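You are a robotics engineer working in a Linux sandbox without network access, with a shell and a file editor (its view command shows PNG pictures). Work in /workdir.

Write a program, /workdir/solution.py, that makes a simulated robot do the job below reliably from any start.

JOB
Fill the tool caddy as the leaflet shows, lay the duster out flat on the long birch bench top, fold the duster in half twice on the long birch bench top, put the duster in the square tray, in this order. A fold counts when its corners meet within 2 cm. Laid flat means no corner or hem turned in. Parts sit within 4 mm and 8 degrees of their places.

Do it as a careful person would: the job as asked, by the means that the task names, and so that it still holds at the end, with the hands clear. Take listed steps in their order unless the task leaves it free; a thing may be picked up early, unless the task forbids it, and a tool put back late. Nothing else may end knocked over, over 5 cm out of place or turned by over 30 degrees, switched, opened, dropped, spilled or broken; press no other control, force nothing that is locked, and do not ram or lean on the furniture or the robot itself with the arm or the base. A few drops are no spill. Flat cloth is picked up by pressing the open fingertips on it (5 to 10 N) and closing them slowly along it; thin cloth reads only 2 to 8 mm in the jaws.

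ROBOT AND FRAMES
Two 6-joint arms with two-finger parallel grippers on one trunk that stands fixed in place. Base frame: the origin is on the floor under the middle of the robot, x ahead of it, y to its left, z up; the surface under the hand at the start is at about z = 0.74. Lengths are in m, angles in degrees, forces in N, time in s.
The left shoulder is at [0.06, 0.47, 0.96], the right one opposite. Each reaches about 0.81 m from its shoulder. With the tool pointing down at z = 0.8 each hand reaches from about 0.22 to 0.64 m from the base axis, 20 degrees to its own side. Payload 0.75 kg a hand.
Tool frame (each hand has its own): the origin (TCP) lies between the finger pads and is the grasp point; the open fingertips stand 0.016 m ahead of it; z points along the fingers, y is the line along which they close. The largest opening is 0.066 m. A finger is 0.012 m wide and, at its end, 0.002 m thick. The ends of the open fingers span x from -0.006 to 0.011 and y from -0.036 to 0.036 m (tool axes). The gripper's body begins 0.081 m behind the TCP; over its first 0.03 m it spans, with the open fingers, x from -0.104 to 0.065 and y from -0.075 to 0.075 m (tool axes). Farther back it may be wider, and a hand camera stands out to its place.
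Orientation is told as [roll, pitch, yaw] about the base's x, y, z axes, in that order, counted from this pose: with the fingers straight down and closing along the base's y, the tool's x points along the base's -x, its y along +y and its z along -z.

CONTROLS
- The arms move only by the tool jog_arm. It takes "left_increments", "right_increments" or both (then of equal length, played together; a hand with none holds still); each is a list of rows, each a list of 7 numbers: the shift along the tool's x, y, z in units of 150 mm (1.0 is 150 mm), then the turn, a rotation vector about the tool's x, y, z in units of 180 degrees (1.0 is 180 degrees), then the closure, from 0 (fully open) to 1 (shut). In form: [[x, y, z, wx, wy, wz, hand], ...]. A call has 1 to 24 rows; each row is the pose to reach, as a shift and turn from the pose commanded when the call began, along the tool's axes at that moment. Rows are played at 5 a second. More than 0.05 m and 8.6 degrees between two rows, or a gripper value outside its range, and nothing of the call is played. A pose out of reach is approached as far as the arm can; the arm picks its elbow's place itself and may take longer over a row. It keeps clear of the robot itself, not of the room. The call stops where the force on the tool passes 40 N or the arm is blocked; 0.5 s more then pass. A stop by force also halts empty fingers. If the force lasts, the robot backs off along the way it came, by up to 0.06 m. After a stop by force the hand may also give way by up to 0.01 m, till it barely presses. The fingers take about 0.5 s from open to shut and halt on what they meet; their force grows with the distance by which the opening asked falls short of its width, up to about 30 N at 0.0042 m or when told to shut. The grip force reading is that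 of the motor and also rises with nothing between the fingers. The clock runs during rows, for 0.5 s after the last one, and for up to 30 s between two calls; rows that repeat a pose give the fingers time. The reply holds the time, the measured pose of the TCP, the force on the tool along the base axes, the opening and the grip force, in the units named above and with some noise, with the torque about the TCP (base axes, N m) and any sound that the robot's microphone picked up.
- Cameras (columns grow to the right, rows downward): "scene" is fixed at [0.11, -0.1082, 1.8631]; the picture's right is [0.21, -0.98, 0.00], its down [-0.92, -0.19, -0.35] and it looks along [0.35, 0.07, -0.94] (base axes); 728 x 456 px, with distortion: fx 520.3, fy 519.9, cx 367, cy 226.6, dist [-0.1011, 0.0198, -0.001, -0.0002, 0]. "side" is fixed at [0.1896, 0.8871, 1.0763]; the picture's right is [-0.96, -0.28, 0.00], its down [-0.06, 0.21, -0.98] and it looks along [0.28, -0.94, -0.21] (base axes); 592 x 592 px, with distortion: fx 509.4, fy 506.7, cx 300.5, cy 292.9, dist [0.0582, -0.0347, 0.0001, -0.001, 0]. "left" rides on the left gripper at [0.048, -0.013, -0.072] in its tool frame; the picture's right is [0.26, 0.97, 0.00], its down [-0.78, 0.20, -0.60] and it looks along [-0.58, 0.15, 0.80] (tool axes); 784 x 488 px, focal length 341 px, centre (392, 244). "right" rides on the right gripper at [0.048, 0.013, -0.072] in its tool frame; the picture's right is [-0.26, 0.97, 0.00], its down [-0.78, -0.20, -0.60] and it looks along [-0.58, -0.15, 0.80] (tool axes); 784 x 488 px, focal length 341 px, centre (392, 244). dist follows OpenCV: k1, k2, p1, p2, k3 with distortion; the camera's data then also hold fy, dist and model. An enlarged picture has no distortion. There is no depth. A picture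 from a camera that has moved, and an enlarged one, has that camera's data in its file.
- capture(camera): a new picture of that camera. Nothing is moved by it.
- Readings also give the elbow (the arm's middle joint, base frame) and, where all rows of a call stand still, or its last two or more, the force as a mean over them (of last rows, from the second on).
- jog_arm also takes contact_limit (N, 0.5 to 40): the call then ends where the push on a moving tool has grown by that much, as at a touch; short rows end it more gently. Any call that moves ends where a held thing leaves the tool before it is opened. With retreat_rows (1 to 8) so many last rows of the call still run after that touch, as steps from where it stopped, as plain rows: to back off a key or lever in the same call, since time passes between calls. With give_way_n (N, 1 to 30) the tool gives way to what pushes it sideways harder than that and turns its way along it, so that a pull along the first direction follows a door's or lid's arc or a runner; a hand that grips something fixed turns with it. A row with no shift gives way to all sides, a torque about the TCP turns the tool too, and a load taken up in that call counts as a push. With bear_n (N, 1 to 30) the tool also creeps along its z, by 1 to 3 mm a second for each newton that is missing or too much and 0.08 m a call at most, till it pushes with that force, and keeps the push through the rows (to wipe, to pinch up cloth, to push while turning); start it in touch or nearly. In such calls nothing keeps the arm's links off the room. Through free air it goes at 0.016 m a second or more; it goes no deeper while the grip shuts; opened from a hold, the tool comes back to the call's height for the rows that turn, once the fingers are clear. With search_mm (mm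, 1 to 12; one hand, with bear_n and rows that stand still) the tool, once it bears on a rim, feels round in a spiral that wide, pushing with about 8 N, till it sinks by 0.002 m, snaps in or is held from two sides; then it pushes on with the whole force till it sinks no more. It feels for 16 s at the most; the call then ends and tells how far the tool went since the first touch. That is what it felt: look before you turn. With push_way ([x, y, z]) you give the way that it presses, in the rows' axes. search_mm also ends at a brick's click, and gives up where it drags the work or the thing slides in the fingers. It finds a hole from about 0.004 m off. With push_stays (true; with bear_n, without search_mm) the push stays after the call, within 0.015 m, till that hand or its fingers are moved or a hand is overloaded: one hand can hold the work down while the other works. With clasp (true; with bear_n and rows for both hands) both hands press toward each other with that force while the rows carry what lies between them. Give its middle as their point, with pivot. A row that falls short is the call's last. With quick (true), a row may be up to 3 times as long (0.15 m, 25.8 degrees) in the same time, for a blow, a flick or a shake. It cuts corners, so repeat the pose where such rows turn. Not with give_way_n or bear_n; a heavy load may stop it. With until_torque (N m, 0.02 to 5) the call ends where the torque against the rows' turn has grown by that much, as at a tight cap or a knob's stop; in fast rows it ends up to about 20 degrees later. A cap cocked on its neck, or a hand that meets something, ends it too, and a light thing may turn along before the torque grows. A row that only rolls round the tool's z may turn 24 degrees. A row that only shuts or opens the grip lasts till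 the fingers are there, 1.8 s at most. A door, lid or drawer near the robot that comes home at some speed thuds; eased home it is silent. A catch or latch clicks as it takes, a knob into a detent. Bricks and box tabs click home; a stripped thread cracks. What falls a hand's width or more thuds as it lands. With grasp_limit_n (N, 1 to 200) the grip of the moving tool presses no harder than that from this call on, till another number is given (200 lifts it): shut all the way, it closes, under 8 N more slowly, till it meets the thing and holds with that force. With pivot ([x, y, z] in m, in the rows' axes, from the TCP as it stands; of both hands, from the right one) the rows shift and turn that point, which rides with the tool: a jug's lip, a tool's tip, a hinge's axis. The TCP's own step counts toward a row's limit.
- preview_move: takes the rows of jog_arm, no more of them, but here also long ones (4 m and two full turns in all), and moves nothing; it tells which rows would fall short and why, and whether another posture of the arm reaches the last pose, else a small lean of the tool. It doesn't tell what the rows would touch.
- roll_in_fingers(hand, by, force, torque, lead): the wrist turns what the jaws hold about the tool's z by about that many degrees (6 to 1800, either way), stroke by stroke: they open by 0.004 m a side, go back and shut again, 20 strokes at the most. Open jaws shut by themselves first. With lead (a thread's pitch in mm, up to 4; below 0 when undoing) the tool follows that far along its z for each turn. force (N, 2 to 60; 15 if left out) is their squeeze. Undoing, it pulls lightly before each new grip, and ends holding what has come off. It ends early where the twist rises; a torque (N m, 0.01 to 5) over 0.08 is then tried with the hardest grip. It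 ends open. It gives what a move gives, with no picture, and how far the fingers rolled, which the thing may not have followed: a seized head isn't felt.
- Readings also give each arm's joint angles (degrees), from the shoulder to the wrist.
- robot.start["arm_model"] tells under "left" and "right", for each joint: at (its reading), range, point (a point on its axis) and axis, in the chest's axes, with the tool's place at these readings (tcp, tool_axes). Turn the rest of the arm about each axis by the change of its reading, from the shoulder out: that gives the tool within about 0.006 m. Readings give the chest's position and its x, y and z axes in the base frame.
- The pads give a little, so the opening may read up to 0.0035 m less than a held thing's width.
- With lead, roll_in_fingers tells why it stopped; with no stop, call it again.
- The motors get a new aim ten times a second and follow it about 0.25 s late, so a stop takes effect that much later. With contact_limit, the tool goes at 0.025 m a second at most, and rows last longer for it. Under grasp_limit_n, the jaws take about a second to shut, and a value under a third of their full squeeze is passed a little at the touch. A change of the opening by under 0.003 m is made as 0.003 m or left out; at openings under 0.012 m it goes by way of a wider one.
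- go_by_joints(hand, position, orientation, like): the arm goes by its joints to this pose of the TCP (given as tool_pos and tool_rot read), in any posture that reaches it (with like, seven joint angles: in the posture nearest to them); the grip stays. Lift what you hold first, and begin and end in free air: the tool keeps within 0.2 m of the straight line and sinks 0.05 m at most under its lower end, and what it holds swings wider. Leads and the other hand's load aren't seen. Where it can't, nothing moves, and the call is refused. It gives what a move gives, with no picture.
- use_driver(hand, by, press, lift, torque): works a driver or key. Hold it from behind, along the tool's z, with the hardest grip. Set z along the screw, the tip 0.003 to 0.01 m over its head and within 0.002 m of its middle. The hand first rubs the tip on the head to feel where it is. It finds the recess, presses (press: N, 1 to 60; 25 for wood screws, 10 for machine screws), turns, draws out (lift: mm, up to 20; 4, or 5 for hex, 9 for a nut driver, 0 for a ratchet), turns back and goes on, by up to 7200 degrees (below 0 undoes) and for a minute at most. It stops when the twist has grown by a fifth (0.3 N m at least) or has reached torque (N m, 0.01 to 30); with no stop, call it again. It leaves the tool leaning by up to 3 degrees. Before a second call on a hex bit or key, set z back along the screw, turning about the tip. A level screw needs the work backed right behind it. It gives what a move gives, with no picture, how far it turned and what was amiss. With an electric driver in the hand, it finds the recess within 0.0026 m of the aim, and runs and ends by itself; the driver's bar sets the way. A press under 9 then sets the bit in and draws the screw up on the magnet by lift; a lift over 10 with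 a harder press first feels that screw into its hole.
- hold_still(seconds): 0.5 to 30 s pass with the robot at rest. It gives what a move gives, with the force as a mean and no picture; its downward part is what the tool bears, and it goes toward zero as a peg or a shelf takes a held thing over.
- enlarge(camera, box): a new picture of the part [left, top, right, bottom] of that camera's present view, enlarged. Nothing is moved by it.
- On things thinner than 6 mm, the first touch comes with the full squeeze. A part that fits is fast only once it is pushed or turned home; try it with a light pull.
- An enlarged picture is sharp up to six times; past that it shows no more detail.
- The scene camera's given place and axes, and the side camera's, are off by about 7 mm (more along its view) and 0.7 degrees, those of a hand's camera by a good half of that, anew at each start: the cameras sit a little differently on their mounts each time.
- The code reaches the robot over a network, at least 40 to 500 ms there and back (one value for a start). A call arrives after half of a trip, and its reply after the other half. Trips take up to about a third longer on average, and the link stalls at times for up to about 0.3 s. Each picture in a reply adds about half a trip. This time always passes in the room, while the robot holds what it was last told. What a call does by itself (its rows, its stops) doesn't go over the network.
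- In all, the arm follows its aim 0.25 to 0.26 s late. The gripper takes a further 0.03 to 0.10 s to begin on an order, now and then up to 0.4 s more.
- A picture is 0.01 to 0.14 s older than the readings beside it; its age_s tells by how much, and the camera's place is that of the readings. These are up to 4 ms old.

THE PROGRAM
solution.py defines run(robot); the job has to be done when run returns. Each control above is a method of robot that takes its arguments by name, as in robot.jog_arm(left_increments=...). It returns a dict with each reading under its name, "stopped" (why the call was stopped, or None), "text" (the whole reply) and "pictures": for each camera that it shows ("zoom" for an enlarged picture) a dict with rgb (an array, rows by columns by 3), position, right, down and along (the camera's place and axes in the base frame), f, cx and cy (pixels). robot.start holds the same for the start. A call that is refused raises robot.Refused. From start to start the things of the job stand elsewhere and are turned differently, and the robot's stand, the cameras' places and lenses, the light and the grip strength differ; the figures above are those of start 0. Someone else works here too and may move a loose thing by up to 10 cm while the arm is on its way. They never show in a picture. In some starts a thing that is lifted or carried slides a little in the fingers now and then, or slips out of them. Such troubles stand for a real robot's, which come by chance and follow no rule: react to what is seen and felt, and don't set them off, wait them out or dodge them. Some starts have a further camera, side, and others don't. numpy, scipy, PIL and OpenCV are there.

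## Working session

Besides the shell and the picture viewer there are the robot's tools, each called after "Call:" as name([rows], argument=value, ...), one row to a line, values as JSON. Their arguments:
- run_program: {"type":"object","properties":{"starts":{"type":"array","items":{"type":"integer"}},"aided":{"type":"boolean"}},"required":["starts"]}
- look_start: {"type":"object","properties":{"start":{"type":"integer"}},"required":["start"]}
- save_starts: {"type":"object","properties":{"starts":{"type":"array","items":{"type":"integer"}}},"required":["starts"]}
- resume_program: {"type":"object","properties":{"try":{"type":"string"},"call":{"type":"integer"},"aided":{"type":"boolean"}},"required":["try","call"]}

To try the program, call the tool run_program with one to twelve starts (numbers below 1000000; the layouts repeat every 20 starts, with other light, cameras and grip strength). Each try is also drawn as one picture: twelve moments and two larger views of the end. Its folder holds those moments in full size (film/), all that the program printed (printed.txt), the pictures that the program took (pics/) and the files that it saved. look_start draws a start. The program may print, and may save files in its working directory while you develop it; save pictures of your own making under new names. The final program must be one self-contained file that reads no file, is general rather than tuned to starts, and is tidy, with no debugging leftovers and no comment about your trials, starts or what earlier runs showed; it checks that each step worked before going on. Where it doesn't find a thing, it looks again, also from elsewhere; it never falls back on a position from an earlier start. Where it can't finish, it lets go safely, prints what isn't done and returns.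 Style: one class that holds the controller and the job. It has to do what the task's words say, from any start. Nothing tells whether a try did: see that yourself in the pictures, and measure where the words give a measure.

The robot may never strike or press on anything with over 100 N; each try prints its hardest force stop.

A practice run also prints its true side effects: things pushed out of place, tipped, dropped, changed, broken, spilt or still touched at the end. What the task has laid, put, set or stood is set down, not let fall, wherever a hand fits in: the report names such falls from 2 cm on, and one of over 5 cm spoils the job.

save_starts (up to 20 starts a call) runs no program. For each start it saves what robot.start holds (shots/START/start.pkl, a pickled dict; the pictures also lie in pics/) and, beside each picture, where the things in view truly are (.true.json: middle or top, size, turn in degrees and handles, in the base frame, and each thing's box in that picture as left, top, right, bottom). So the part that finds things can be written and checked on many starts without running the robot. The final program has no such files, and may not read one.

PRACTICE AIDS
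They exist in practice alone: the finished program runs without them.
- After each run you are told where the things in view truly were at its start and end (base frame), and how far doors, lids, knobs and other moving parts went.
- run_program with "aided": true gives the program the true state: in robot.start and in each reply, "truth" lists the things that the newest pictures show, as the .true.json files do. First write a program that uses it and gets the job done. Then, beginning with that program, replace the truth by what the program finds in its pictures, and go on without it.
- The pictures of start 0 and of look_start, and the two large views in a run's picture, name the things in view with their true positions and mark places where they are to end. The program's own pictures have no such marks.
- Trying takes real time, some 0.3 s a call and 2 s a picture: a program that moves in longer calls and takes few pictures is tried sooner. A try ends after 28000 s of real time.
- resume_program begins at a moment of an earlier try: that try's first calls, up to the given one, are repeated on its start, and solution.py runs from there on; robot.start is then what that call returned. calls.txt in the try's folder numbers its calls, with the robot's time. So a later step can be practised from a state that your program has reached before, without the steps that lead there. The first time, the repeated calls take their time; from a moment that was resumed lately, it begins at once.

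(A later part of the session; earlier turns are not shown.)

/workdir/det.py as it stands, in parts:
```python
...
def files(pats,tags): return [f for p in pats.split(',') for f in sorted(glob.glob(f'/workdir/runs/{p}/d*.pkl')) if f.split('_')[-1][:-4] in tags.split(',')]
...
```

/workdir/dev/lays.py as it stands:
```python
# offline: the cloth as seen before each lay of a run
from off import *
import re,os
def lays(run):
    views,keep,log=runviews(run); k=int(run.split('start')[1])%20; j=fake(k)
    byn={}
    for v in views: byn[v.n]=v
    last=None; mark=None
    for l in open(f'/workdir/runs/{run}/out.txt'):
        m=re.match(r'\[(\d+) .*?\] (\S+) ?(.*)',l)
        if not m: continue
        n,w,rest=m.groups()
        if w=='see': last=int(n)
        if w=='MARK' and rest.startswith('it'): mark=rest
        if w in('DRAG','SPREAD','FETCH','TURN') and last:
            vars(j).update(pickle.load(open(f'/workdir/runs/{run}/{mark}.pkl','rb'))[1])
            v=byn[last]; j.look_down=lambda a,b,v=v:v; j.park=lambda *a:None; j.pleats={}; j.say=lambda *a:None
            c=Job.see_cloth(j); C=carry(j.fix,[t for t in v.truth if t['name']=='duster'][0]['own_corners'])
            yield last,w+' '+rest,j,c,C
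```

```bash
cd /workdir && ls *.py; cat cl.py seq.py fl.py t10.py; python cl.py 071
```

```text
an1.py
an2.py
an3.py
brief.py
build.py
cl.py
det.py
fl.py
fv.py
grid.py
jl.py
mont.py
rows.py
seq.py
solution.py
strip.py
t1.py
t10.py
t11.py
t12.py
t2.py
t3.py
t4.py
t5.py
t6.py
t7.py
t8.py
t9.py
tile.py
tips.py
w.py
import sys,glob,re
for d in sorted(glob.glob(f'/workdir/runs/{sys.argv[1]}_*'),key=lambda d:int(d.split('start')[1])):
    o=d.split('start')[1]+':'
    for l in open(d+'/out.txt'):
        w=l.split('] ',1)[-1].split()
        if not w: continue
        if w[0]=='see': o+=f" |{w[3] if len(w)>3 else w[1]}|"
        elif w[0]=='pinch': o+=f" {w[1][0].upper()}{w[3]}:{w[4]}/{w[-1]}"
        elif w[0]=='STOP': o+=' LEFT' if 'left the tool' in l else ' FORCE' if 'force' in l else ' STOP'
        elif w[0]=='GATE': o+=f' <{w[1]}:{w[2][0]}>'
        elif w[0]=='second': o+=' 2nd'+w[1]+w[2][0]
        elif w[0]=='SMOOTH': o+=' s'+w[1]+w[2]
        elif w[0].isupper() and w[0] not in('MARK','MEET','TUG1','TUG2','VARIANT'): o+=' '+w[0][:2]+'('+','.join(x[0] if x in('True','False') else x for x in w[1:])+')'
        elif 'Error' in l or 'Refused' in l: o+=' '+l[:200]
    print(o)
# seq.py RUNDIR[,..] cols size: the picture before each lay (and the flat one), with the action
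import sys,glob,cv2,numpy as np,os,re
d,cols,sz=sys.argv[1],int(sys.argv[2]),int(sys.argv[3]); ims=[]
for r in d.split(','):
    last=None; first=None
    for l in open(f'/workdir/runs/{r}/out.txt'):
        m=re.match(r'\[(\d+) .*?\] (\S+) ?(.*)',l)
        if not m: continue
        n,w,rest=m.groups()
        if w=='see': last=(n,rest)
        if w in('DRAG','SPREAD','FETCH','FOLDA','REGRIP','TURN') and last:
            im=cv2.imread(f'/workdir/runs/{r}/s{int(last[0]):03d}_see.png'); k=sz/max(im.shape); im=cv2.resize(im,None,fx=k,fy=k,interpolation=cv2.INTER_AREA).copy()
            cv2.putText(im,f"{r.split('start')[1]} {last[0]} {last[1].split()[0]} {w[:2]} {rest[:12]}",(3,13),0,.45,(0,0,0),1,cv2.LINE_AA); ims.append(im)
    while len(ims)%cols and len(d.split(','))>1 and len(sys.argv)>4: ims.append(ims[0]*0)
h,w=ims[0].shape[:2]; M=np.zeros((-(-len(ims)//cols)*h,cols*w,3),np.uint8)
for i,im in enumerate(ims): M[i//cols*h:,i%cols*w:][:im.shape[0],:im.shape[1]]=im[:h,:w]
os.path.exists("/workdir/v/a.png") and os.remove("/workdir/v/a.png")
cv2.imwrite('/workdir/v/a.png',M)
# fl.py first last: fold logs of runs
import sys,glob,re
for n in range(int(sys.argv[1]),int(sys.argv[-1])+1):
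  for d in sorted(glob.glob(f'/workdir/runs/{n:03d}_*')):
    print('==',d.split('/')[-1])
    for l in open(d+'/out.txt'):
        t=l.split('] ',1)[-1].rstrip()
        if t.startswith(('MEET','pinch','hem','fold1','VAR')) or 'Error' in t or 'Refused' in t or 'force' in t or 'False' in t: print(' ',t.replace(', ',',')[:170])
import sys; sys.path.insert(0,'/workdir/dev')
from lays import *
for run in sys.argv[1:]:
    o=run[-3:]+':'
    for n,act,j,c,C in lays(run):
        got=[]; j.say=lambda *a:got.append(a); j.spread=j.drag_out=j.fetch=j.spread_in_turn=lambda *a:None
        j.open_further(c,0); o+=f' |{c.share:.2f} {act[:2]}>{got[0][0][:2] if got else None}{got[0][1] if got else ""}'
    print(o)
120: |0.27| DR(0.7,0.4) R2:24/1.9 |0.43| SP(1.4,0.4,0.8) LEFT L2:6/2.1 R1:27/1.5 |0.76| SP(2.4,0.8,0.9) L3:21/1.5 R0:17/1.3 |0.96| LEFT L3:19/1.5 R0:37/1.5 |0.47| |0.48| R3:51/1.7 |0.47| R0:37/8.0 |0.47| R3:51/1.5 |0.48| R0:49/1.3 |0.45| |0.45| <f1:F> |0.45| SP(2.4,0.8,0.9) L2:121/1.9 R0:102/1.7 |0.51| SP(2.5,0.5,1.0) L3:27/1.7 R0:24/1.3 |0.97| s00 |0.98| LEFT L3:38/1.7 R0:37/1.7 |0.5| |0.5| R0:43/1.7 |0.5| LEFT R3:36/1.5 |0.5| LEFT R0:51/0.0 |0.5| |0.5| <f1:T> R1:48/1.9 |0.26| |0.26| R1:49/1.7 |0.26| |0.26| <f2:T> R1:173/1.7 |0.26| <end:T> |0.26| DR(0.6,0.5) R0:118/2.1
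121: |0.26| DR(0.5,0.5) R2:38/1.4 |0.41| SP(1.4,0.6,0.0) L2:33/1.8 R1:56/2.1 |0.34| SP(1.8,0.6,0.3) LEFT L2:5/1.4 R1:36/1.8 |0.52| SP(1.1,0.3,0.8) L2:63/1.8 R3:20/1.4 |0.69| SL(52) |0.73| SP(1.7,1.0,0.8) L2:17/1.6 R3:18/1.6 |0.98| SL(17) |0.98| L2:38/1.6 R3:45/0.9 |0.5| |0.49| R1:39/1.6 |0.48| R3:44/1.6 |0.49| R2:44/1.6 |0.49| LEFT R3:43/1.6 |0.49| |0.49| <f1:T> R0:57/2.3 |0.25| |0.26| |0.26| <f2:T> R2:175/1.6 |0.26| <end:T> |0.26| DR(0.7,0.5) R2:114/3.2 |0.27| DR(1.0,0.9) R1:18/0.0 R1:18/2.3 |0.24| DR(0.9,0.5) R1:66/2.3 |0.22| DR(1.0,1.0) R0:23/1.4
122: |0.25| DR(0.6,0.5) R2:14/1.8 |0.37| SP(1.8,0.3,0.4) L2:12/0.0 R0:53/0.0 LEFT L2:17/1.8 R0:38/1.8 |0.44| DR(1.0,0.9) R1:28/0.0 R1:26/1.9 |0.29| DR(0.9,0.9) R1:23/1.9 |0.26| DR(1.1,0.9) R0:17/1.7 |0.5| SP(1.9,0.9,0.0) L0:33/2.0 R3:34/2.0 |0.71| TU(1.8,0.9,0.6) LEFT L0:17/0.2 L0:21/1.6 2nd30T R3:37/0.0 LEFT R3:49/1.0 |0.78| TU(1.1,0.9,0.1) L0:20/1.9 2nd62F |0.71| SL(43) |0.69| SP(1.2,0.5,0.8) L0:53/1.7 R2:19/1.8 |0.71| SL(23) |0.76| SP(0.8,0.0,0.8) L3:14/1.3 R2:26/1.7 |0.89| s03 |0.9| s30 |0.91| s00 |0.92| s22 |0.91| SP(1.0,0.3,0.8) L3:21/1.6 R2:24/1.4 |0.98| s00 |0.98| s22 |0.97| TU(2.5,0.6,0.9) L3:23/1.6 2nd52T R0:43/1.9 |0.71| SL(17) |0.7| TU(1.6,0.6,0.8) L3:15/1.3 2nd74T R2:76/0.0 R2:69/1.7
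123: |0.29| DR(0.8,0.7) R2:20/2.7 |0.46| SP(1.7,0.7,0.0) LEFT L2:31/0.6 R1:71/2.9 LEFT |0.35| DR(1.2,0.9) R2:17/2.1 |0.51| SP(1.8,0.9,0.0) LEFT L2:26/1.9 R1:37/10.4 |0.65| SL(22) |0.67| SP(2.0,0.9,0.7) LEFT L2:18/1.3 R1:18/0.0 R1:9/1.7 |0.86| SL(16) |0.87| s03 |0.87| s30 |0.87| s10 |0.87| s01 |0.87| s23 |0.87| s32 |0.87| s33 |0.88| TU(1.4,0.9,1.0) L2:21/6.5 2nd14F |0.77| SL(55) |0.76| DR(0.7,0.8) R0:22/2.1 |0.49| SP(2.0,0.8,0.0) L0:33/2.5 R1:32/8.0 |0.77| TU(1.6,0.8,0.7) L0:13/2.3 2nd42F |0.71| SL(53) |0.7| SP(1.5,0.8,0.0) LEFT L0:35/3.4 R3:117/1.9 |0.48| SP(1.0,0.3,0.4) LEFT L0:65/8.7 R2:15/2.1 |0.3| DR(0.5,0.4) R2:34/2.1 |0.45| SP(1.0,0.8,0.0) LEFT L2:31/2.3 R1:49/2.1
124: |0.26| DR(0.6,0.5) R3:20/0.0 R3:28/2.2 |0.47| SP(1.9,0.8,0.0) LEFT L3:22/1.8 R0:34/2.2 LEFT |0.26| DR(1.1,1.0) R0:18/1.8 |0.41| SP(1.9,1.0,0.0) LEFT L0:31/1.9 R3:23/1.9 |0.81| s12 |0.82| s03 |0.83| s21 |0.83| s30 |0.84| s10 |0.86| TU(2.2,0.2,0.9) L0:10/1.8 2nd32F |0.74| SL(54) |0.81| s12 |0.88| s03 |0.89| s30 |0.89| s10 |0.89| s23 |0.9| s11 |0.89| FE(2.5,0.18) L0:12/1.8 R3:19/1.6 |0.51| |0.51| SP(2.9,0.9,0.9) L1:18/1.8 R2:16/1.3 |1.0| s22 |0.98| LEFT L1:39/1.4 R2:41/1.9 |0.48| |0.48| LEFT R2:41/0.0 |0.48| R2:43/1.6 |0.49| |0.49| <f1:T> R3:43/2.6 |0.27| |0.26| R1:40/1.9 |0.27| |0.27| <f2:F> |0.27| DR(0.8,0.7) R0:10/2.2
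127: |0.27| DR(1.2,1.0) R0:49/1.4 |0.37| SP(2.1,1.0,0.0) L0:49/1.4 R1:52/2.0 |0.36| SP(2.1,1.0,0.5) L0:20/1.0 R1:58/1.8 |0.54| TU(2.6,1.0,0.9) L0:22/0.0 L0:26/0.0 |0.55| TU(2.5,1.0,0.9) L0:21/1.4 2nd69F |0.52| SP(3.1,0.9,0.8) L3:13/1.7 R2:18/0.0 LEFT R2:18/1.9 |0.88| s12 |0.96| s22 |0.96| LEFT L3:35/1.8 R2:32/1.4 |0.5| |0.5| |0.5| <f1:T> R1:52/2.9 |0.27| |0.27| L0:37/0.0 |0.27| |0.27| <f2:T> R0:167/1.8 |0.25| <end:T> |0.25| DR(1.1,1.0) R3:18/1.7 |0.23| DR(1.3,0.8) R3:85/2.0 |0.28| DR(1.1,1.0) R3:16/1.4 |0.46| SP(2.4,1.0,0.3) LEFT L3:19/1.6 R0:83/10.1 |0.55| TU(2.0,1.0,1.0) L3:21/1.4 2nd60F |0.52| SP(2.5,0.6,0.8) L2:26/1.4 R1:12/1.4 |0.92| s12 |0.92| s21 |0.92| s23 |0.92| s11 |0.92| SP(1.3,0.1,1.0) L3:32/1.4 R2:10/1.4
128: |0.25| DR(0.8,0.7) R2:10/1.8 |0.36| SP(1.5,0.7,0.0) LEFT L2:14/1.8 R1:78/2.1 |0.33| DR(1.2,0.8) R0:22/1.8 |0.39| SP(1.7,0.8,0.0) L0:26/1.8 R1:8/1.8 |0.84| SL(23) |0.81| s12 |0.89| s21 |0.9| s10 |0.9| s01 |0.9| s22 |0.91| SP(1.1,0.8,0.7) L0:33/1.8 R1:23/1.5 |0.94| SL(15) |0.92| s23 |0.9| s22 |0.91| SP(1.0,0.8,1.0) L0:8/1.8 R1:5/1.8 |0.91| SL(15) |0.89| s12 |0.89| s21 |0.9| s23 |0.91| s32 |0.91| TU(3.0,0.9,1.0) LEFT L0:18/0.0 L0:16/1.8 2nd61T R3:14/1.5 |0.81| SL(26) |0.83| s12 |0.84| s03 |0.86| s21 |0.86| s23 |0.83| s00 |0.83| s30 |0.85| s11 |0.84| s22 |0.84| SP(1.9,0.9,0.4) L0:22/1.8 R3:26/1.8
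130: |0.25| DR(0.9,0.8) R0:7/1.5 |0.43| SP(1.5,0.8,0.0) L0:16/1.5 R1:19/1.9 |0.68| DR(0.6,0.8) R0:21/1.5 |0.4| SP(1.8,0.9,0.0) LEFT L0:28/1.9 R1:11/0.0 LEFT R1:12/1.9 |0.4| SP(2.2,0.9,1.0) L0:23/1.1 R1:18/4.6 |0.96| L0:42/1.5 R1:44/1.5 |0.44| |0.49| R3:28/2.3 |0.47| LEFT R3:31/2.3 |0.47| |0.47| <f1:F> |0.47| DR(1.4,1.0) R3:93/0.0 LEFT R3:82/2.3 |0.31| DR(1.0,1.0) R3:72/2.3 |0.32| DR(1.1,1.0) R0:74/2.3 |0.41| SP(1.9,1.0,0.9) L0:74/1.5 R1:22/0.0 LEFT R1:11/1.5 |0.5| SP(2.0,1.0,0.9) L3:74/1.9 R2:22/1.9 |0.6| SL(13) |0.64| SP(1.3,0.5,0.7) L3:92/0.0 R1:20/1.5 L0:95/2.3 |0.51| DR(1.0,0.7) R2:7/1.9
131: |0.24| DR(0.7,0.7) R2:23/1.9 |0.45| SP(1.9,0.7,0.0) L2:57/1.9 R0:85/1.9 |0.64| SL(43) |0.66| DR(0.7,0.7) R1:15/0.0 R1:27/1.5 |0.55| SP(1.9,0.9,0.0) L1:19/0.0 R3:102/1.9 L1:19/1.5 |0.62| SL(34) |0.63| DR(0.8,0.8) R2:23/1.5 |0.3| DR(0.9,0.8) R1:78/9.9 |0.35| SP(2.0,0.8,0.8) LEFT L0:74/0.0 R2:25/1.9 L0:78/2.3 |0.45| SP(1.9,0.8,0.8) L0:106/0.0 R1:18/1.1 L0:95/2.3 |0.62| SL(32) |0.68| DR(1.0,0.8) R2:22/1.5 |0.44| SP(1.8,0.9,0.0) LEFT L2:34/1.5 R3:39/1.5 |0.67| SL(20) |0.69| DR(0.6,0.9) R2:12/8.0 |0.39| SP(1.9,0.9,0.0) L2:26/1.9 R3:71/1.9 |0.54| DR(0.7,0.6) FORCE R0:7/0.0 FORCE R0:32/0.0 |0.54| DR(0.6,0.4) R1:17/1.5
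132: |0.26| DR(1.1,0.9) R3:49/2.2 |0.4| TU(2.5,0.9,0.5) L3:68/1.9 2nd60T R1:114/1.9 |0.53| SP(2.0,0.9,1.0) LEFT L3:75/1.5 R0:20/1.5 |0.8| FE(1.2,0.18) L3:59/1.9 R0:24/1.5 |0.57| |0.57| FE(1.7,0.26) LEFT L3:71/1.9 R0:83/1.5 |0.56| |0.56| SP(3.0,1.0,0.8) LEFT L2:20/0.0 R1:18/0.0 L2:23/1.5 R1:16/1.9 |0.97| s11 |0.97| L2:30/1.5 R1:22/1.5 |0.52| |0.52| LEFT R3:43/0.0 |0.52| R1:45/7.4 |0.5| LEFT R1:46/1.9 |0.51| |0.51| <f1:F> |0.51| SP(2.8,0.8,0.9) L3:117/1.9 R0:123/1.9 |0.52| SP(2.7,0.9,0.7) L2:13/1.5 R0:10/1.5 |0.97| s03 |0.97| s11 |0.97| L2:33/1.9 R1:43/1.1 |0.45| |0.53| R3:48/0.0 |0.53| R0:46/0.0 |0.54| R2:37/7.4 |0.5| LEFT R1:49/7.0 |0.49| |0.49| <f1:F>
135: |0.25| DR(0.8,0.5) R1:31/7.0 |0.46| SP(1.8,0.6,0.3) L1:19/2.0 R3:92/1.6 |0.55| SP(1.0,0.6,0.7) L1:16/2.8 R2:13/1.8 |0.84| s12 |0.84| s03 |0.84| s30 |0.85| s10 |0.85| s01 |0.85| s23 |0.85| s32 |0.95| s00 |0.95| FE(2.0,0.16) L1:3/2.2 R2:25/1.6 |0.54| |0.54| SP(2.4,0.5,0.8) LEFT L0:16/1.6 R3:20/0.0 R2:24/1.6 |0.85| s12 |0.85| s03 |0.86| s21 |0.86| s30 |0.87| s00 |0.87| s11 |0.87| FE(2.4,0.18) L0:6/1.6 R3:30/1.8 |0.62| |0.62| SL(18) |0.62| DR(0.9,0.6) R2:16/2.4 |0.36| SP(1.3,0.6,0.0) L2:33/2.0 R0:86/2.2 |0.43| SP(1.8,0.6,0.2) L2:27/2.2 R1:20/1.8 |0.89| SL(13) |0.9| s03 |0.91| s30 |0.93| s10 |0.93| s01 |0.93| s11 |0.93| FE(2.3,0.16) L2:24/1.8 R1:8/1.6 |0.58|
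138: [184 290s 382r] fill_caddy:1085 < main:53 < go:41 RuntimeError('the black tube did not go in')
```

```bash
cd /workdir && python seq.py 071_start122,071_start123,071_start124,071_start128 8 230
```

```text
(no output)
```

View /workdir/v/a.png

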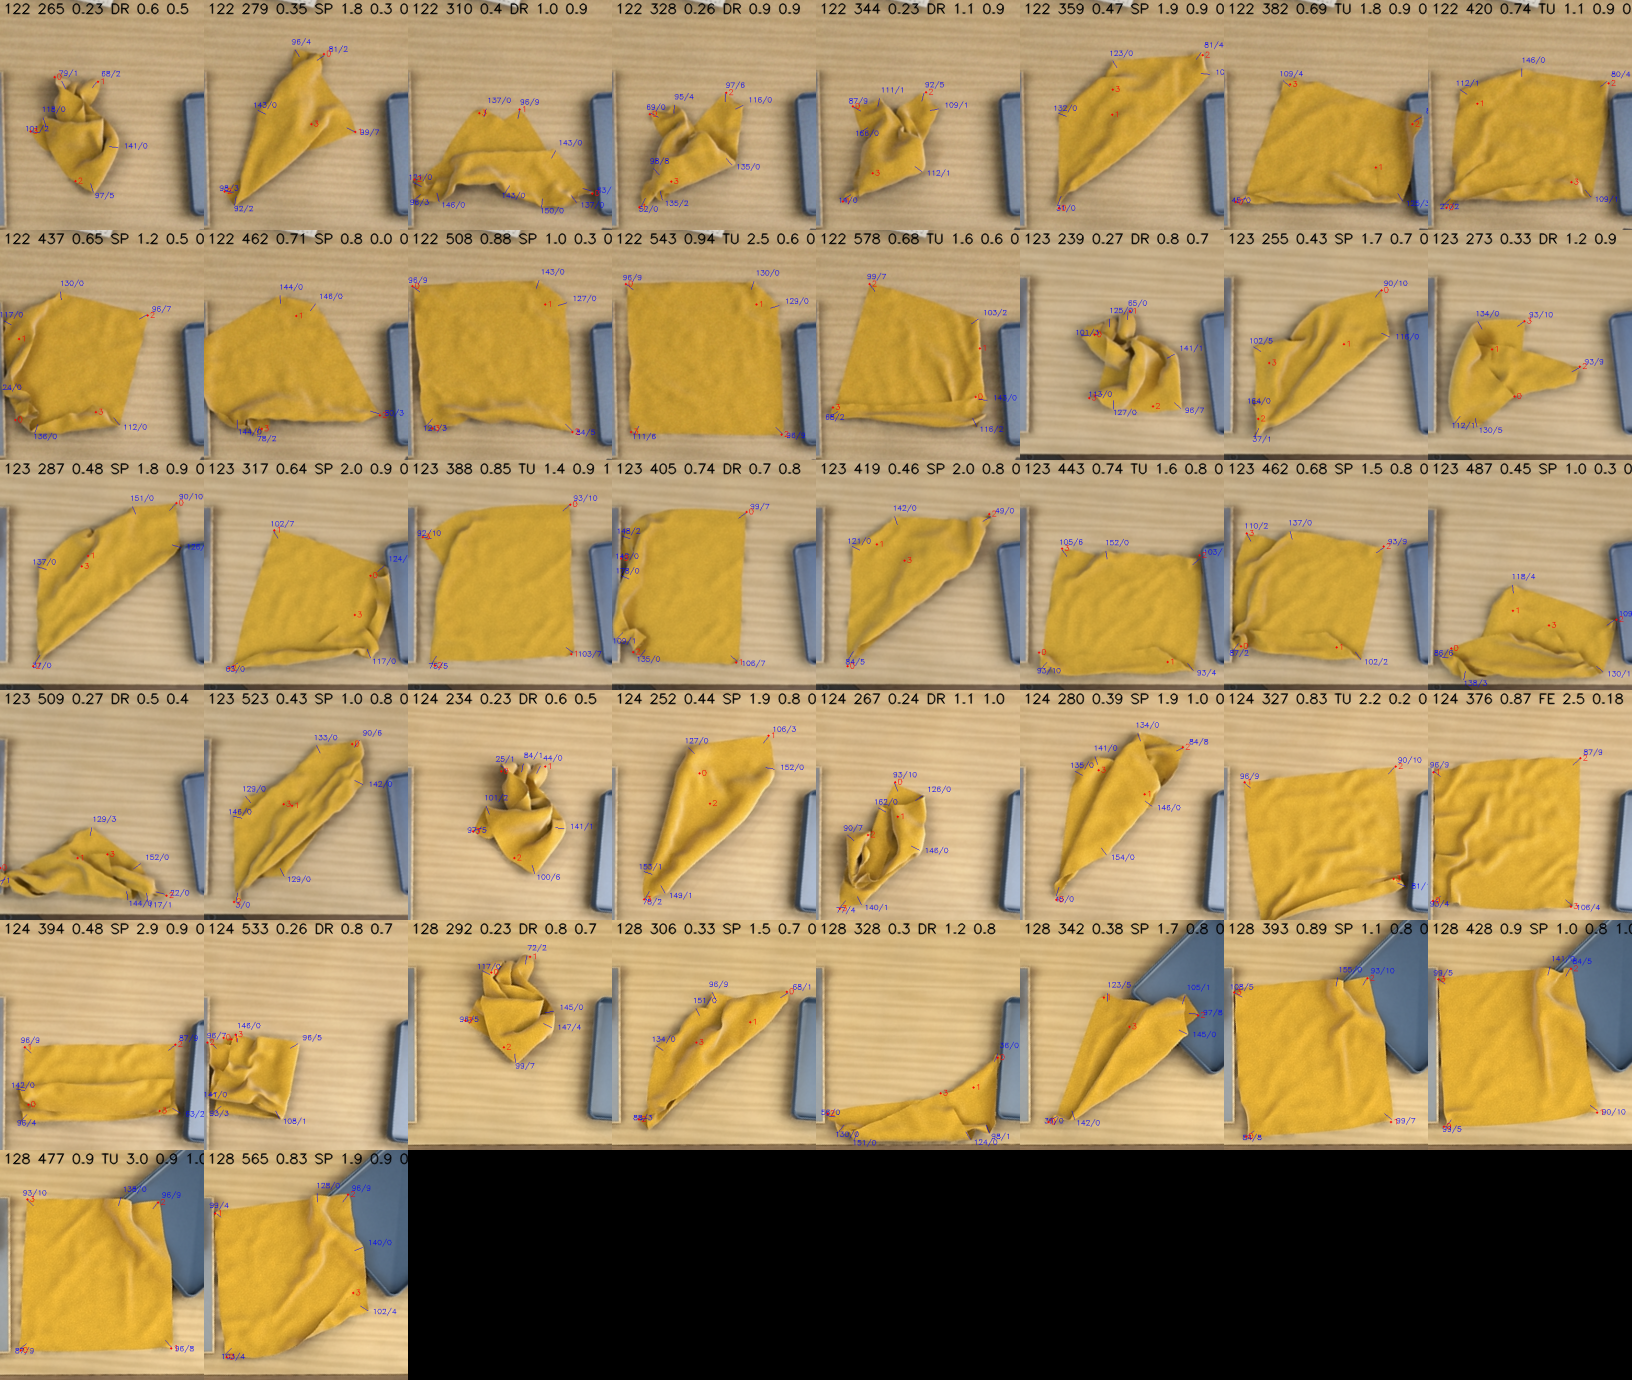

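```bash
cd /workdir && for r in 130 132 120 121; do echo "== $r"; grep -E "hem sides|\] hems|fold1|MEET (flat|raw1|s |f1)|held|pinch|room" runs/071_start$r/out.txt | awk '/room/{p=1} p{print} /MEET f1/{p=0}' | sed 's/, /,/g; s/^\[\([0-9]*\) [^]]*\]/\1/' | cut -c1-230; done
```

```text
== 130
320 room 27 12 [0.  7.3 0. ] -1
320 hem sides [282.9 290.9] [[11,6],[9,295],[300,311],[294,22]]
320 MEET flat open 0.96 [[9,6,3],[7,296,6],[301,312,1],[295,21,1]]
326 pinch left corner 0 42 lean 2/0 w 1.5
326 pinch right corner 1 44 lean 28/0 w 1.5
328 held 0.76 open 0.92 top 0.787 [[8,9,24],[7,264,47],[269,325,1],[279,34,1]] quad [[35,41],[39,308],[271,326],[285,32]] sides [267 234 294 250] gaps [13  3  3  7]
328 hems [17.8 30.8]
330 held 0.5 open 0.72 top 0.889 [[-10,6,128],[-12,261,149],[197,321,1],[196,32,1]] quad [[26,27],[45,318],[200,320],[200,30]] sides [292 155 290 174] gaps [9 9 4 6]
332 held 0.41 open 0.64 top 0.913 [[-10,6,153],[-13,261,173],[174,322,1],[171,33,1]] quad [[26,29],[59,323],[176,323],[175,31]] sides [296 117 292 149] gaps [ 3 10  5  6]
333 fold1 l tip [151.  70.  11.] corner [  7. -31.   2.] r tip [143. 284.   8.] corner [-3.  5. 36.]
334 held 0.3 open 0.43 top 0.784 [[158,39,13],[140,288,44],[186,321,1],[156,39,0]] quad [[29,43],[61,331],[182,257],[108,40]] sides [290 141 229  80] gaps [ 6  8 14  3]
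339 MEET raw1 21:50 30:24 open 0.44 [[130,37,11],[170,284,30],[186,321,1],[152,36,1]]
343 MEET s 21:102 30:27 open 0.49 [[181,32,3],[100,269,17],[186,321,1],[154,34,1]]
347 MEET s 21:102 30:26 open 0.49 [[181,31,4],[99,269,16],[186,321,1],[155,32,1]]
351 MEET s 21:101 30:26 open 0.49 [[181,31,4],[100,270,17],[186,321,1],[155,32,1]]
355 MEET s 21:104 30:26 open 0.49 [[181,31,4],[99,259,9],[183,320,1],[155,32,1]]
363 pinch right corner 3 28 lean 0/-180 w 2.3
363 MEET tugheld 21:104 30:20 open 0.45 [[161,35,14],[102,252,8],[182,318,1],[144,46,11]]
383 STOP stopped in row 14 (right hand): the held thing left the tool; the commanded pose is now the measured one
385 pinch right corner 3 31 lean 0/-180 w 2.3
385 MEET tugheld 21:105 30:27 open 0.45 [[137,46,4],[97,247,8],[189,298,1],[116,51,20]]
401 MEET f1 21:106 30:31 open 0.47 [[104,35,6],[92,250,8],[192,283,1],[74,43,7]]
== 132
382 room 31 23 [0. 4. 0.] -3
382 hem sides [291.1 282.2] [[12,7],[9,289],[290,316],[302,27]]
382 MEET flat open 0.97 [[292,316,1],[6,286,9],[9,5,1],[301,25,4]]
387 pinch left corner 2 30 lean 7/0 w 1.5
387 pinch right corner 1 22 lean 28/0 w 1.5
389 held 0.79 open 0.93 top 0.768 [[285,310,1],[-2,274,23],[3,11,23],[287,18,4]] quad [[22,5],[6,266],[286,311],[294,16]] sides [262 284 295 272] gaps [ 4 11  2  6]
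389 hems [13.1  7.6]
391 held 0.61 open 0.77 top 0.867 [[211,318,1],[-24,268,125],[-10,10,126],[221,28,4]] quad [[4,11],[-16,299],[212,319],[227,26]] sides [289 228 293 223] gaps [ 6 28  2  5]
393 held 0.45 open 0.61 top 0.923 [[162,313,1],[-23,267,169],[-9,10,183],[173,24,4]] quad [[22,13],[-18,311],[162,314],[179,23]] sides [301 180 292 157] gaps [10 32  3  5]
394 fold1 l tip [160.  65.   9.] corner [ -7. -35.  -2.] r tip [153. 273.   6.] corner [-14.  11.  13.]
395 held 0.31 open 0.45 top 0.763 [[179,315,1],[139,285,19],[152,30,7],[171,26,1]] quad [[40,21],[49,324],[180,283],[174,65]] sides [303 138 218 141] gaps [ 5  4 14  5]
400 MEET raw1 10:20 32:35 open 0.52 [[191,313,1],[207,301,1],[197,30,6],[163,23,1]]
404 MEET s 10:20 32:35 open 0.52 [[191,313,1],[207,301,2],[196,28,6],[162,23,1]]
408 MEET s 10:20 32:35 open 0.52 [[191,313,1],[207,301,2],[195,29,6],[161,24,1]]
412 MEET s 10:19 32:35 open 0.52 [[189,312,1],[205,301,1],[195,29,6],[161,24,1]]
415 MEET s 10:22 32:35 open 0.52 [[187,310,1],[206,299,1],[195,29,6],[161,24,1]]
421 STOP stopped in row 12 (right hand): the held thing left the tool; the commanded pose is now the measured one
423 pinch right corner 3 43 lean 0/-180 w 0.0
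441 pinch right corner 1 45 lean 0/-0 w 7.4
441 MEET tugheld 10:5 32:34 open 0.51 [[187,309,1],[190,305,1],[190,26,6],[156,23,1]]
457 STOP stopped in row 12 (right hand): the held thing left the tool; the commanded pose is now the measured one
459 pinch right corner 1 46 lean 0/0 w 1.9
459 MEET tugheld 10:28 32:43 open 0.48 [[182,312,1],[156,321,4],[194,41,6],[154,26,2]]
472 MEET f1 10:7 32:42 open 0.51 [[190,312,1],[190,319,1],[193,40,6],[153,27,2]]
528 room 23 40 [ 0.  -8.3 -0. ] 2
528 hem sides [281.3 286.8] [[8,9],[17,285],[304,285],[289,-4]]
528 MEET flat open 0.97 [[304,287,1],[15,284,7],[4,9,1],[289,-5,3]]
534 pinch left corner 2 33 lean 7/0 w 1.9
534 pinch right corner 1 43 lean 7/0 w 1.1
536 held 0.76 open 0.91 top 0.779 [[287,284,1],[19,270,39],[20,22,35],[270,-7,3]] quad [[22,4],[11,261],[289,284],[277,-10]] sides [256 278 294 255] gaps [ 6 18  3  7]
536 hems [17.2 18.5]
538 held 0.56 open 0.75 top 0.881 [[202,310,1],[-9,275,141],[0,27,124],[204,20,3]] quad [[9,14],[15,305],[205,310],[207,16]] sides [291 190 294 198] gaps [ 5 15  4  6]
540 held 0.44 open 0.63 top 0.91 [[163,310,1],[-5,275,170],[1,29,166],[173,20,3]] quad [[6,13],[24,309],[168,309],[176,16]] sides [297 144 293 170] gaps [10  4  4  4]
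541 fold1 l tip [154.  62.   8.] corner [  5. -29.  14.] r tip [148. 263.   9.] corner [ 0. 25. 26.]
542 held 0.29 open 0.44 top 0.775 [[168,311,1],[148,289,35],[160,33,22],[174,21,2]] quad [[44,11],[42,313],[174,275],[175,66]] sides [302 137 209 142] gaps [ 5  4 17  3]
547 MEET raw1 10:35 32:27 open 0.45 [[170,309,1],[169,288,29],[154,28,24],[166,15,3]]
551 MEET s 10:35 32:32 open 0.47 [[171,306,1],[170,284,28],[192,28,9],[164,14,2]]
554 MEET s 10:35 32:32 open 0.47 [[171,306,1],[170,284,28],[191,25,11],[164,12,1]]
557 MEET s 10:32 32:33 open 0.53 [[169,306,1],[199,296,1],[195,23,5],[164,12,1]]
560 MEET s 10:30 32:33 open 0.53 [[170,302,1],[199,294,1],[195,23,5],[164,11,1]]
568 pinch right corner 3 48 lean 0/-180 w 0.0
585 pinch right corner 0 46 lean 0/0 w 0.0
601 pinch right corner 2 37 lean 0/-180 w 7.4
601 MEET tugheld 10:29 32:18 open 0.5 [[173,301,1],[202,296,1],[186,26,8],[172,15,4]]
618 STOP stopped in row 14 (right hand): the held thing left the tool; the commanded pose is now the measured one
620 pinch right corner 1 49 lean 0/0 w 7.0
620 MEET tugheld 10:18 32:7 open 0.47 [[178,297,1],[190,283,1],[155,8,7],[159,7,1]]
633 MEET f1 10:21 32:40 open 0.49 [[172,302,1],[153,311,1],[189,39,2],[160,12,3]]
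== 120
287 room 11 39 [  7.2 -14.3  -0. ] 4
287 hem sides [280.8 283.8] [[-5,13],[16,297],[299,275],[275,-9]]
287 MEET flat open 0.96 [[12,297,8],[298,275,5],[278,-9,1],[-8,13,1]]
291 STOP stopped in row 15 (left hand): the held thing left the tool; the commanded pose is now the measured one
293 pinch left corner 3 19 lean 7/0 w 1.5
293 pinch right corner 0 37 lean 7/0 w 1.5
295 held 0.81 open 0.95 top 0.767 [[4,291,27],[291,272,5],[266,-13,1],[-9,32,13]] quad [[-6,7],[7,296],[294,275],[273,-23]] sides [288 288 299 282] gaps [12 29  4 14]
295 hems [9.8 5.7]
297 held 0.64 open 0.84 top 0.856 [[-17,288,116],[230,285,5],[225,4,1],[-10,29,95]] quad [[-7,12],[-12,316],[232,289],[232,-5]] sides [304 245 294 240] gaps [18 23  4 13]
299 held 0.44 open 0.68 top 0.909 [[-12,287,169],[180,284,5],[182,4,1],[-12,28,148]] quad [[35,-5],[7,313],[182,287],[188,-7]] sides [319 177 294 153] gaps [23  3  2 14]
300 fold1 l tip [170.  38.   7.] corner [ -6. -16.  -5.] r tip [175. 248.   8.] corner [ 5. 29. 15.]
301 held 0.31 open 0.47 top 0.768 [[180,277,23],[177,284,5],[186,2,1],[163,23,2]] quad [[54,-12],[45,291],[186,281],[145,50]] sides [303 141 235 110] gaps [ 5  4 21 11]
306 MEET raw1 10:16 32:31 open 0.47 [[191,281,3],[176,285,2],[181,0,1],[162,21,16]]
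310 MEET s 10:14 32:27 open 0.48 [[191,281,3],[177,284,2],[177,-4,1],[163,13,18]]
313 MEET s 10:15 32:25 open 0.48 [[191,279,3],[177,283,2],[177,-6,1],[166,4,22]]
316 MEET s 10:14 32:25 open 0.49 [[191,278,2],[177,281,1],[177,-6,1],[166,4,22]]
319 MEET s 10:14 32:25 open 0.48 [[187,273,1],[173,275,1],[178,-6,1],[166,3,22]]
326 pinch right corner 3 51 lean 0/-180 w 1.7
326 MEET tugheld 10:16 32:31 open 0.45 [[191,261,1],[176,267,1],[182,3,1],[169,20,24]]
343 pinch right corner 0 37 lean 0/0 w 8.0
343 MEET tugheld 10:19 32:25 open 0.47 [[176,245,11],[176,263,4],[182,-25,1],[178,-13,23]]
363 pinch right corner 3 51 lean 0/-180 w 1.5
363 MEET tugheld 10:9 32:38 open 0.46 [[173,261,4],[167,269,3],[194,-8,1],[187,23,21]]
381 pinch right corner 0 49 lean 0/0 w 1.3
381 MEET tugheld 10:21 32:23 open 0.45 [[171,249,13],[160,265,4],[197,-21,1],[192,-13,22]]
395 MEET f1 10:24 32:32 open 0.45 [[141,276,6],[160,262,3],[199,-15,1],[199,12,19]]
448 room 3 53 [  0.  -25.3  -0. ] 2
448 hem sides [282.  288.2] [[4,2],[17,281],[305,270],[285,-21]]
448 MEET flat open 0.98 [[13,282,3],[305,270,3],[288,-20,1],[1,2,1]]
452 STOP stopped in row 13 (right hand): the held thing left the tool; the commanded pose is now the measured one
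454 pinch left corner 3 38 lean 2/0 w 1.7
454 pinch right corner 0 37 lean 28/0 w 1.7
456 held 0.77 open 0.93 top 0.772 [[4,271,30],[279,287,3],[278,-3,1],[-3,10,32]] quad [[7,-6],[5,274],[283,289],[286,-7]] sides [280 278 296 279] gaps [12 28  4 10]
456 hems [13.1 20. ]
458 held 0.63 open 0.79 top 0.864 [[-11,278,123],[222,291,3],[218,3,1],[-14,16,124]] quad [[-3,12],[-11,324],[225,293],[226,0]] sides [312 238 293 229] gaps [20 21  4 10]
460 held 0.49 open 0.67 top 0.91 [[-10,278,167],[184,292,3],[182,5,1],[-7,19,170]] quad [[20,-2],[-12,332],[185,295],[191,2]] sides [336 200 293 171] gaps [32 12  2 11]
461 fold1 l tip [169.  47.   9.] corner [ -4. -34.  14.] r tip [164. 253.   8.] corner [ 6. 23. 23.]
462 held 0.32 open 0.49 top 0.77 [[171,275,30],[185,293,4],[182,4,1],[164,13,23]] quad [[39,1],[57,302],[193,280],[91,-2]] sides [302 138 299  52] gaps [ 4  4 27  4]
467 MEET raw1 10:24 32:22 open 0.5 [[185,279,22],[185,293,3],[180,2,1],[176,11,21]]
471 MEET s 10:25 32:20 open 0.5 [[186,275,22],[184,291,3],[182,-1,1],[178,5,20]]
474 MEET s 10:25 32:19 open 0.5 [[186,273,22],[184,289,3],[182,-4,1],[179,0,19]]
477 MEET s 10:24 32:19 open 0.5 [[199,269,2],[183,287,3],[182,-4,1],[179,0,19]]
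480 MEET s 10:24 32:19 open 0.5 [[197,265,6],[181,282,3],[183,-5,1],[180,0,19]]
488 pinch right corner 0 43 lean 0/0 w 1.7
488 MEET tugheld 10:24 32:20 open 0.46 [[185,260,13],[177,281,5],[183,-3,1],[184,8,18]]
505 STOP stopped in row 13 (right hand): the held thing left the tool; the commanded pose is now the measured one
507 pinch right corner 3 36 lean 0/-180 w 1.5
507 MEET tugheld 10:16 32:61 open 0.47 [[158,295,8],[172,287,4],[186,15,1],[175,68,28]]
525 STOP stopped in row 16 (right hand): the held thing left the tool; the commanded pose is now the measured one
527 pinch right corner 0 51 lean 0/0 w 0.0
539 MEET f1 10:27 32:19 open 0.5 [[183,261,2],[163,280,3],[183,-11,1],[178,-7,19]]
541 room 3 57 [  0.  -26.9  -0. ] -1
546 pinch right corner 1 48 lean 3/180 w 1.9
547 MEET pinched 10:28 32:18 open 0.46 [[167,274,42],[139,271,45],[190,6,1],[185,8,18]]
548 held 0.44 open 0.46 top 0.785 [[167,274,42],[139,271,45],[190,7,1],[185,9,18]] quad [[46,-11],[35,291],[177,279],[195,1]] sides [302 142 279 149] gaps [4 9 3 9]
560 MEET s 10:24 20:14 21:20 30:17 31:13 32:16 open 0.26 [[202,25,8],[180,14,10],[198,13,1],[192,13,16]]
573 pinch right corner 1 49 lean 0/180 w 1.7
573 MEET tugheld 10:21 20:15 21:22 30:17 31:18 32:14 open 0.25 [[199,27,8],[178,26,7],[194,14,1],[188,14,14]]
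593 pinch right corner 1 173 lean 0/-180 w 1.7
593 MEET held 10:24 20:14 21:13 30:19 31:7 32:11 open 0.23 [[197,26,7],[178,10,7],[189,15,1],[184,12,10]]
609 pinch right corner 0 118 lean 0/-180 w 2.1
== 121
342 room 36 36 [0.  0.4 0. ] -1
342 hem sides [286.7 295.1] [[22,16],[13,300],[308,309],[308,19]]
342 MEET flat open 0.98 [[311,308,1],[309,16,1],[22,14,1],[13,300,2]]
347 pinch left corner 2 38 lean 21/0 w 1.6
347 pinch right corner 3 45 lean 2/0 w 0.9
349 held 0.91 open 0.96 top 0.773 [[294,312,1],[296,22,1],[11,11,17],[14,295,33]] quad [[8,11],[41,309],[294,314],[299,20]] sides [300 253 295 291] gaps [31 22  3  6]
349 hems [ 6.7 17.7]
351 held 0.8 open 0.71 top 0.893 [[198,299,1],[197,11,1],[-16,4,148],[1,287,153]] quad [[-52,2],[-58,276],[198,301],[199,7]] sides [274 257 294 251] gaps [34 16  3  6]
353 held 0.66 open 0.54 top 0.939 [[152,296,1],[146,8,1],[-18,7,194],[8,283,195]] quad [[-68,2],[-61,289],[152,298],[148,4]] sides [287 213 294 215] gaps [27 16  3  7]
354 fold1 l tip [138.  48.  11.] corner [  7. -38.   5.] r tip [131. 260.   7.] corner [ 6. 33. 15.]
355 held 0.33 open 0.48 top 0.768 [[154,297,1],[148,11,1],[145,10,16],[137,293,22]] quad [[6,11],[6,274],[153,249],[150,11]] sides [263 150 238 143] gaps [ 5 10  1  3]
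360 MEET raw1 21:10 30:4 open 0.5 [[155,297,1],[140,9,1],[150,9,2],[153,296,4]]
364 MEET s 21:9 30:4 open 0.51 [[156,296,1],[140,8,1],[149,8,1],[154,294,4]]
367 MEET s 21:9 30:4 open 0.5 [[156,296,1],[138,9,1],[147,8,1],[154,294,4]]
370 MEET s 21:9 30:2 open 0.49 [[152,296,1],[138,9,1],[147,8,1],[150,297,2]]
373 MEET s 21:10 30:2 open 0.49 [[150,294,1],[138,9,1],[148,8,1],[148,294,2]]
380 pinch right corner 1 39 lean 0/-180 w 1.6
380 MEET tugheld 21:8 30:4 open 0.44 [[149,294,1],[124,9,1],[118,5,4],[151,291,1]]
398 pinch right corner 3 44 lean 0/-0 w 1.6
398 MEET tugheld 21:10 30:23 open 0.47 [[156,291,1],[133,5,1],[143,7,1],[146,274,13]]
415 pinch right corner 2 44 lean 0/-180 w 1.6
415 MEET tugheld 21:13 30:4 open 0.45 [[154,293,1],[130,8,1],[133,18,9],[156,290,2]]
434 STOP stopped in row 12 (right hand): the held thing left the tool; the commanded pose is now the measured one
436 pinch right corner 3 43 lean 0/0 w 1.6
436 MEET tugheld 21:43 30:35 open 0.47 [[159,287,1],[131,4,1],[91,8,16],[161,252,2]]
450 MEET f1 21:23 30:15 open 0.49 [[155,295,1],[131,14,1],[113,24,11],[149,281,2]]
452 room 39 32 [13.8  3.5  0. ] 4
456 pinch right corner 0 57 lean 3/-180 w 2.3
457 MEET pinched 21:23 30:16 open 0.46 [[136,310,32],[132,25,1],[114,35,11],[143,296,30]]
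458 held 0.39 open 0.45 top 0.779 [[136,310,32],[132,26,1],[114,35,11],[143,297,30]] quad [[-11,32],[9,300],[149,299],[133,24]] sides [269 140 276 145] gaps [ 8 15 13  4]
470 MEET s 10:6 20:6 21:5 30:9 31:7 32:7 open 0.26 [[138,33,7],[140,33,1],[135,34,2],[137,27,1]]
485 pinch right corner 2 175 lean 0/-180 w 1.6
485 MEET held 10:4 20:4 21:3 30:8 31:5 32:7 open 0.24 [[133,38,4],[131,36,1],[129,38,2],[131,31,2]]
500 pinch right corner 2 114 lean 14/15 w 3.2
515 pinch right corner 1 18 lean 0/-180 w 0.0
521 pinch right corner 1 18 lean 0/-180 w 2.3
534 pinch right corner 1 66 lean 0/-180 w 2.3
547 pinch right corner 0 23 lean 0/0 w 1.4
```

```bash
cd /workdir && cat > pk.py <<'E'
# pk.py cols crop(x0,y0,x1,y1) scale files...
import sys,cv2,numpy as np,glob,os
cols=int(sys.argv[1]); x0,y0,x1,y1=map(int,sys.argv[2].split(',')); k=float(sys.argv[3]); ims=[]
for a in sys.argv[4:]:
    r,ns=a.split(':')
    for n in ns.split(','):
        f=sorted(glob.glob(f'/workdir/runs/*{r}/s{int(n):03d}_*.png'))[-1]
        im=cv2.resize(cv2.imread(f)[y0:y1,x0:x1],None,fx=k,fy=k,interpolation=cv2.INTER_CUBIC if k>1 else cv2.INTER_AREA).copy()
        cv2.putText(im,f'{r[-3:]} {n}',(3,13),0,.45,(0,0,0),1,cv2.LINE_AA); ims.append(im)
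h,w=ims[0].shape[:2]; M=np.zeros((-(-len(ims)//cols)*h,cols*w,3),np.uint8)
for i,im in enumerate(ims): M[i//cols*h:,i%cols*w:][:im.shape[0],:im.shape[1]]=im[:h,:w]
os.path.exists("/workdir/v/a.png") and os.remove("/workdir/v/a.png")
cv2.imwrite('/workdir/v/a.png',M)
E
ls runs/071_start132/s39* runs/071_start132/s40[0-1]* runs/071_start132/s54*; python pk.py 4 0,160,390,440 1 071_start132:389,393,395,400,536,540,542,547 071_start121:349,353,355,360 071_start120:456,460,462,467
```

```text
runs/071_start132/s391_held.png
runs/071_start132/s393_held.png
runs/071_start132/s395_held.png
runs/071_start132/s400_see.png
runs/071_start132/s540_held.png
runs/071_start132/s542_held.png
runs/071_start132/s547_see.png
```

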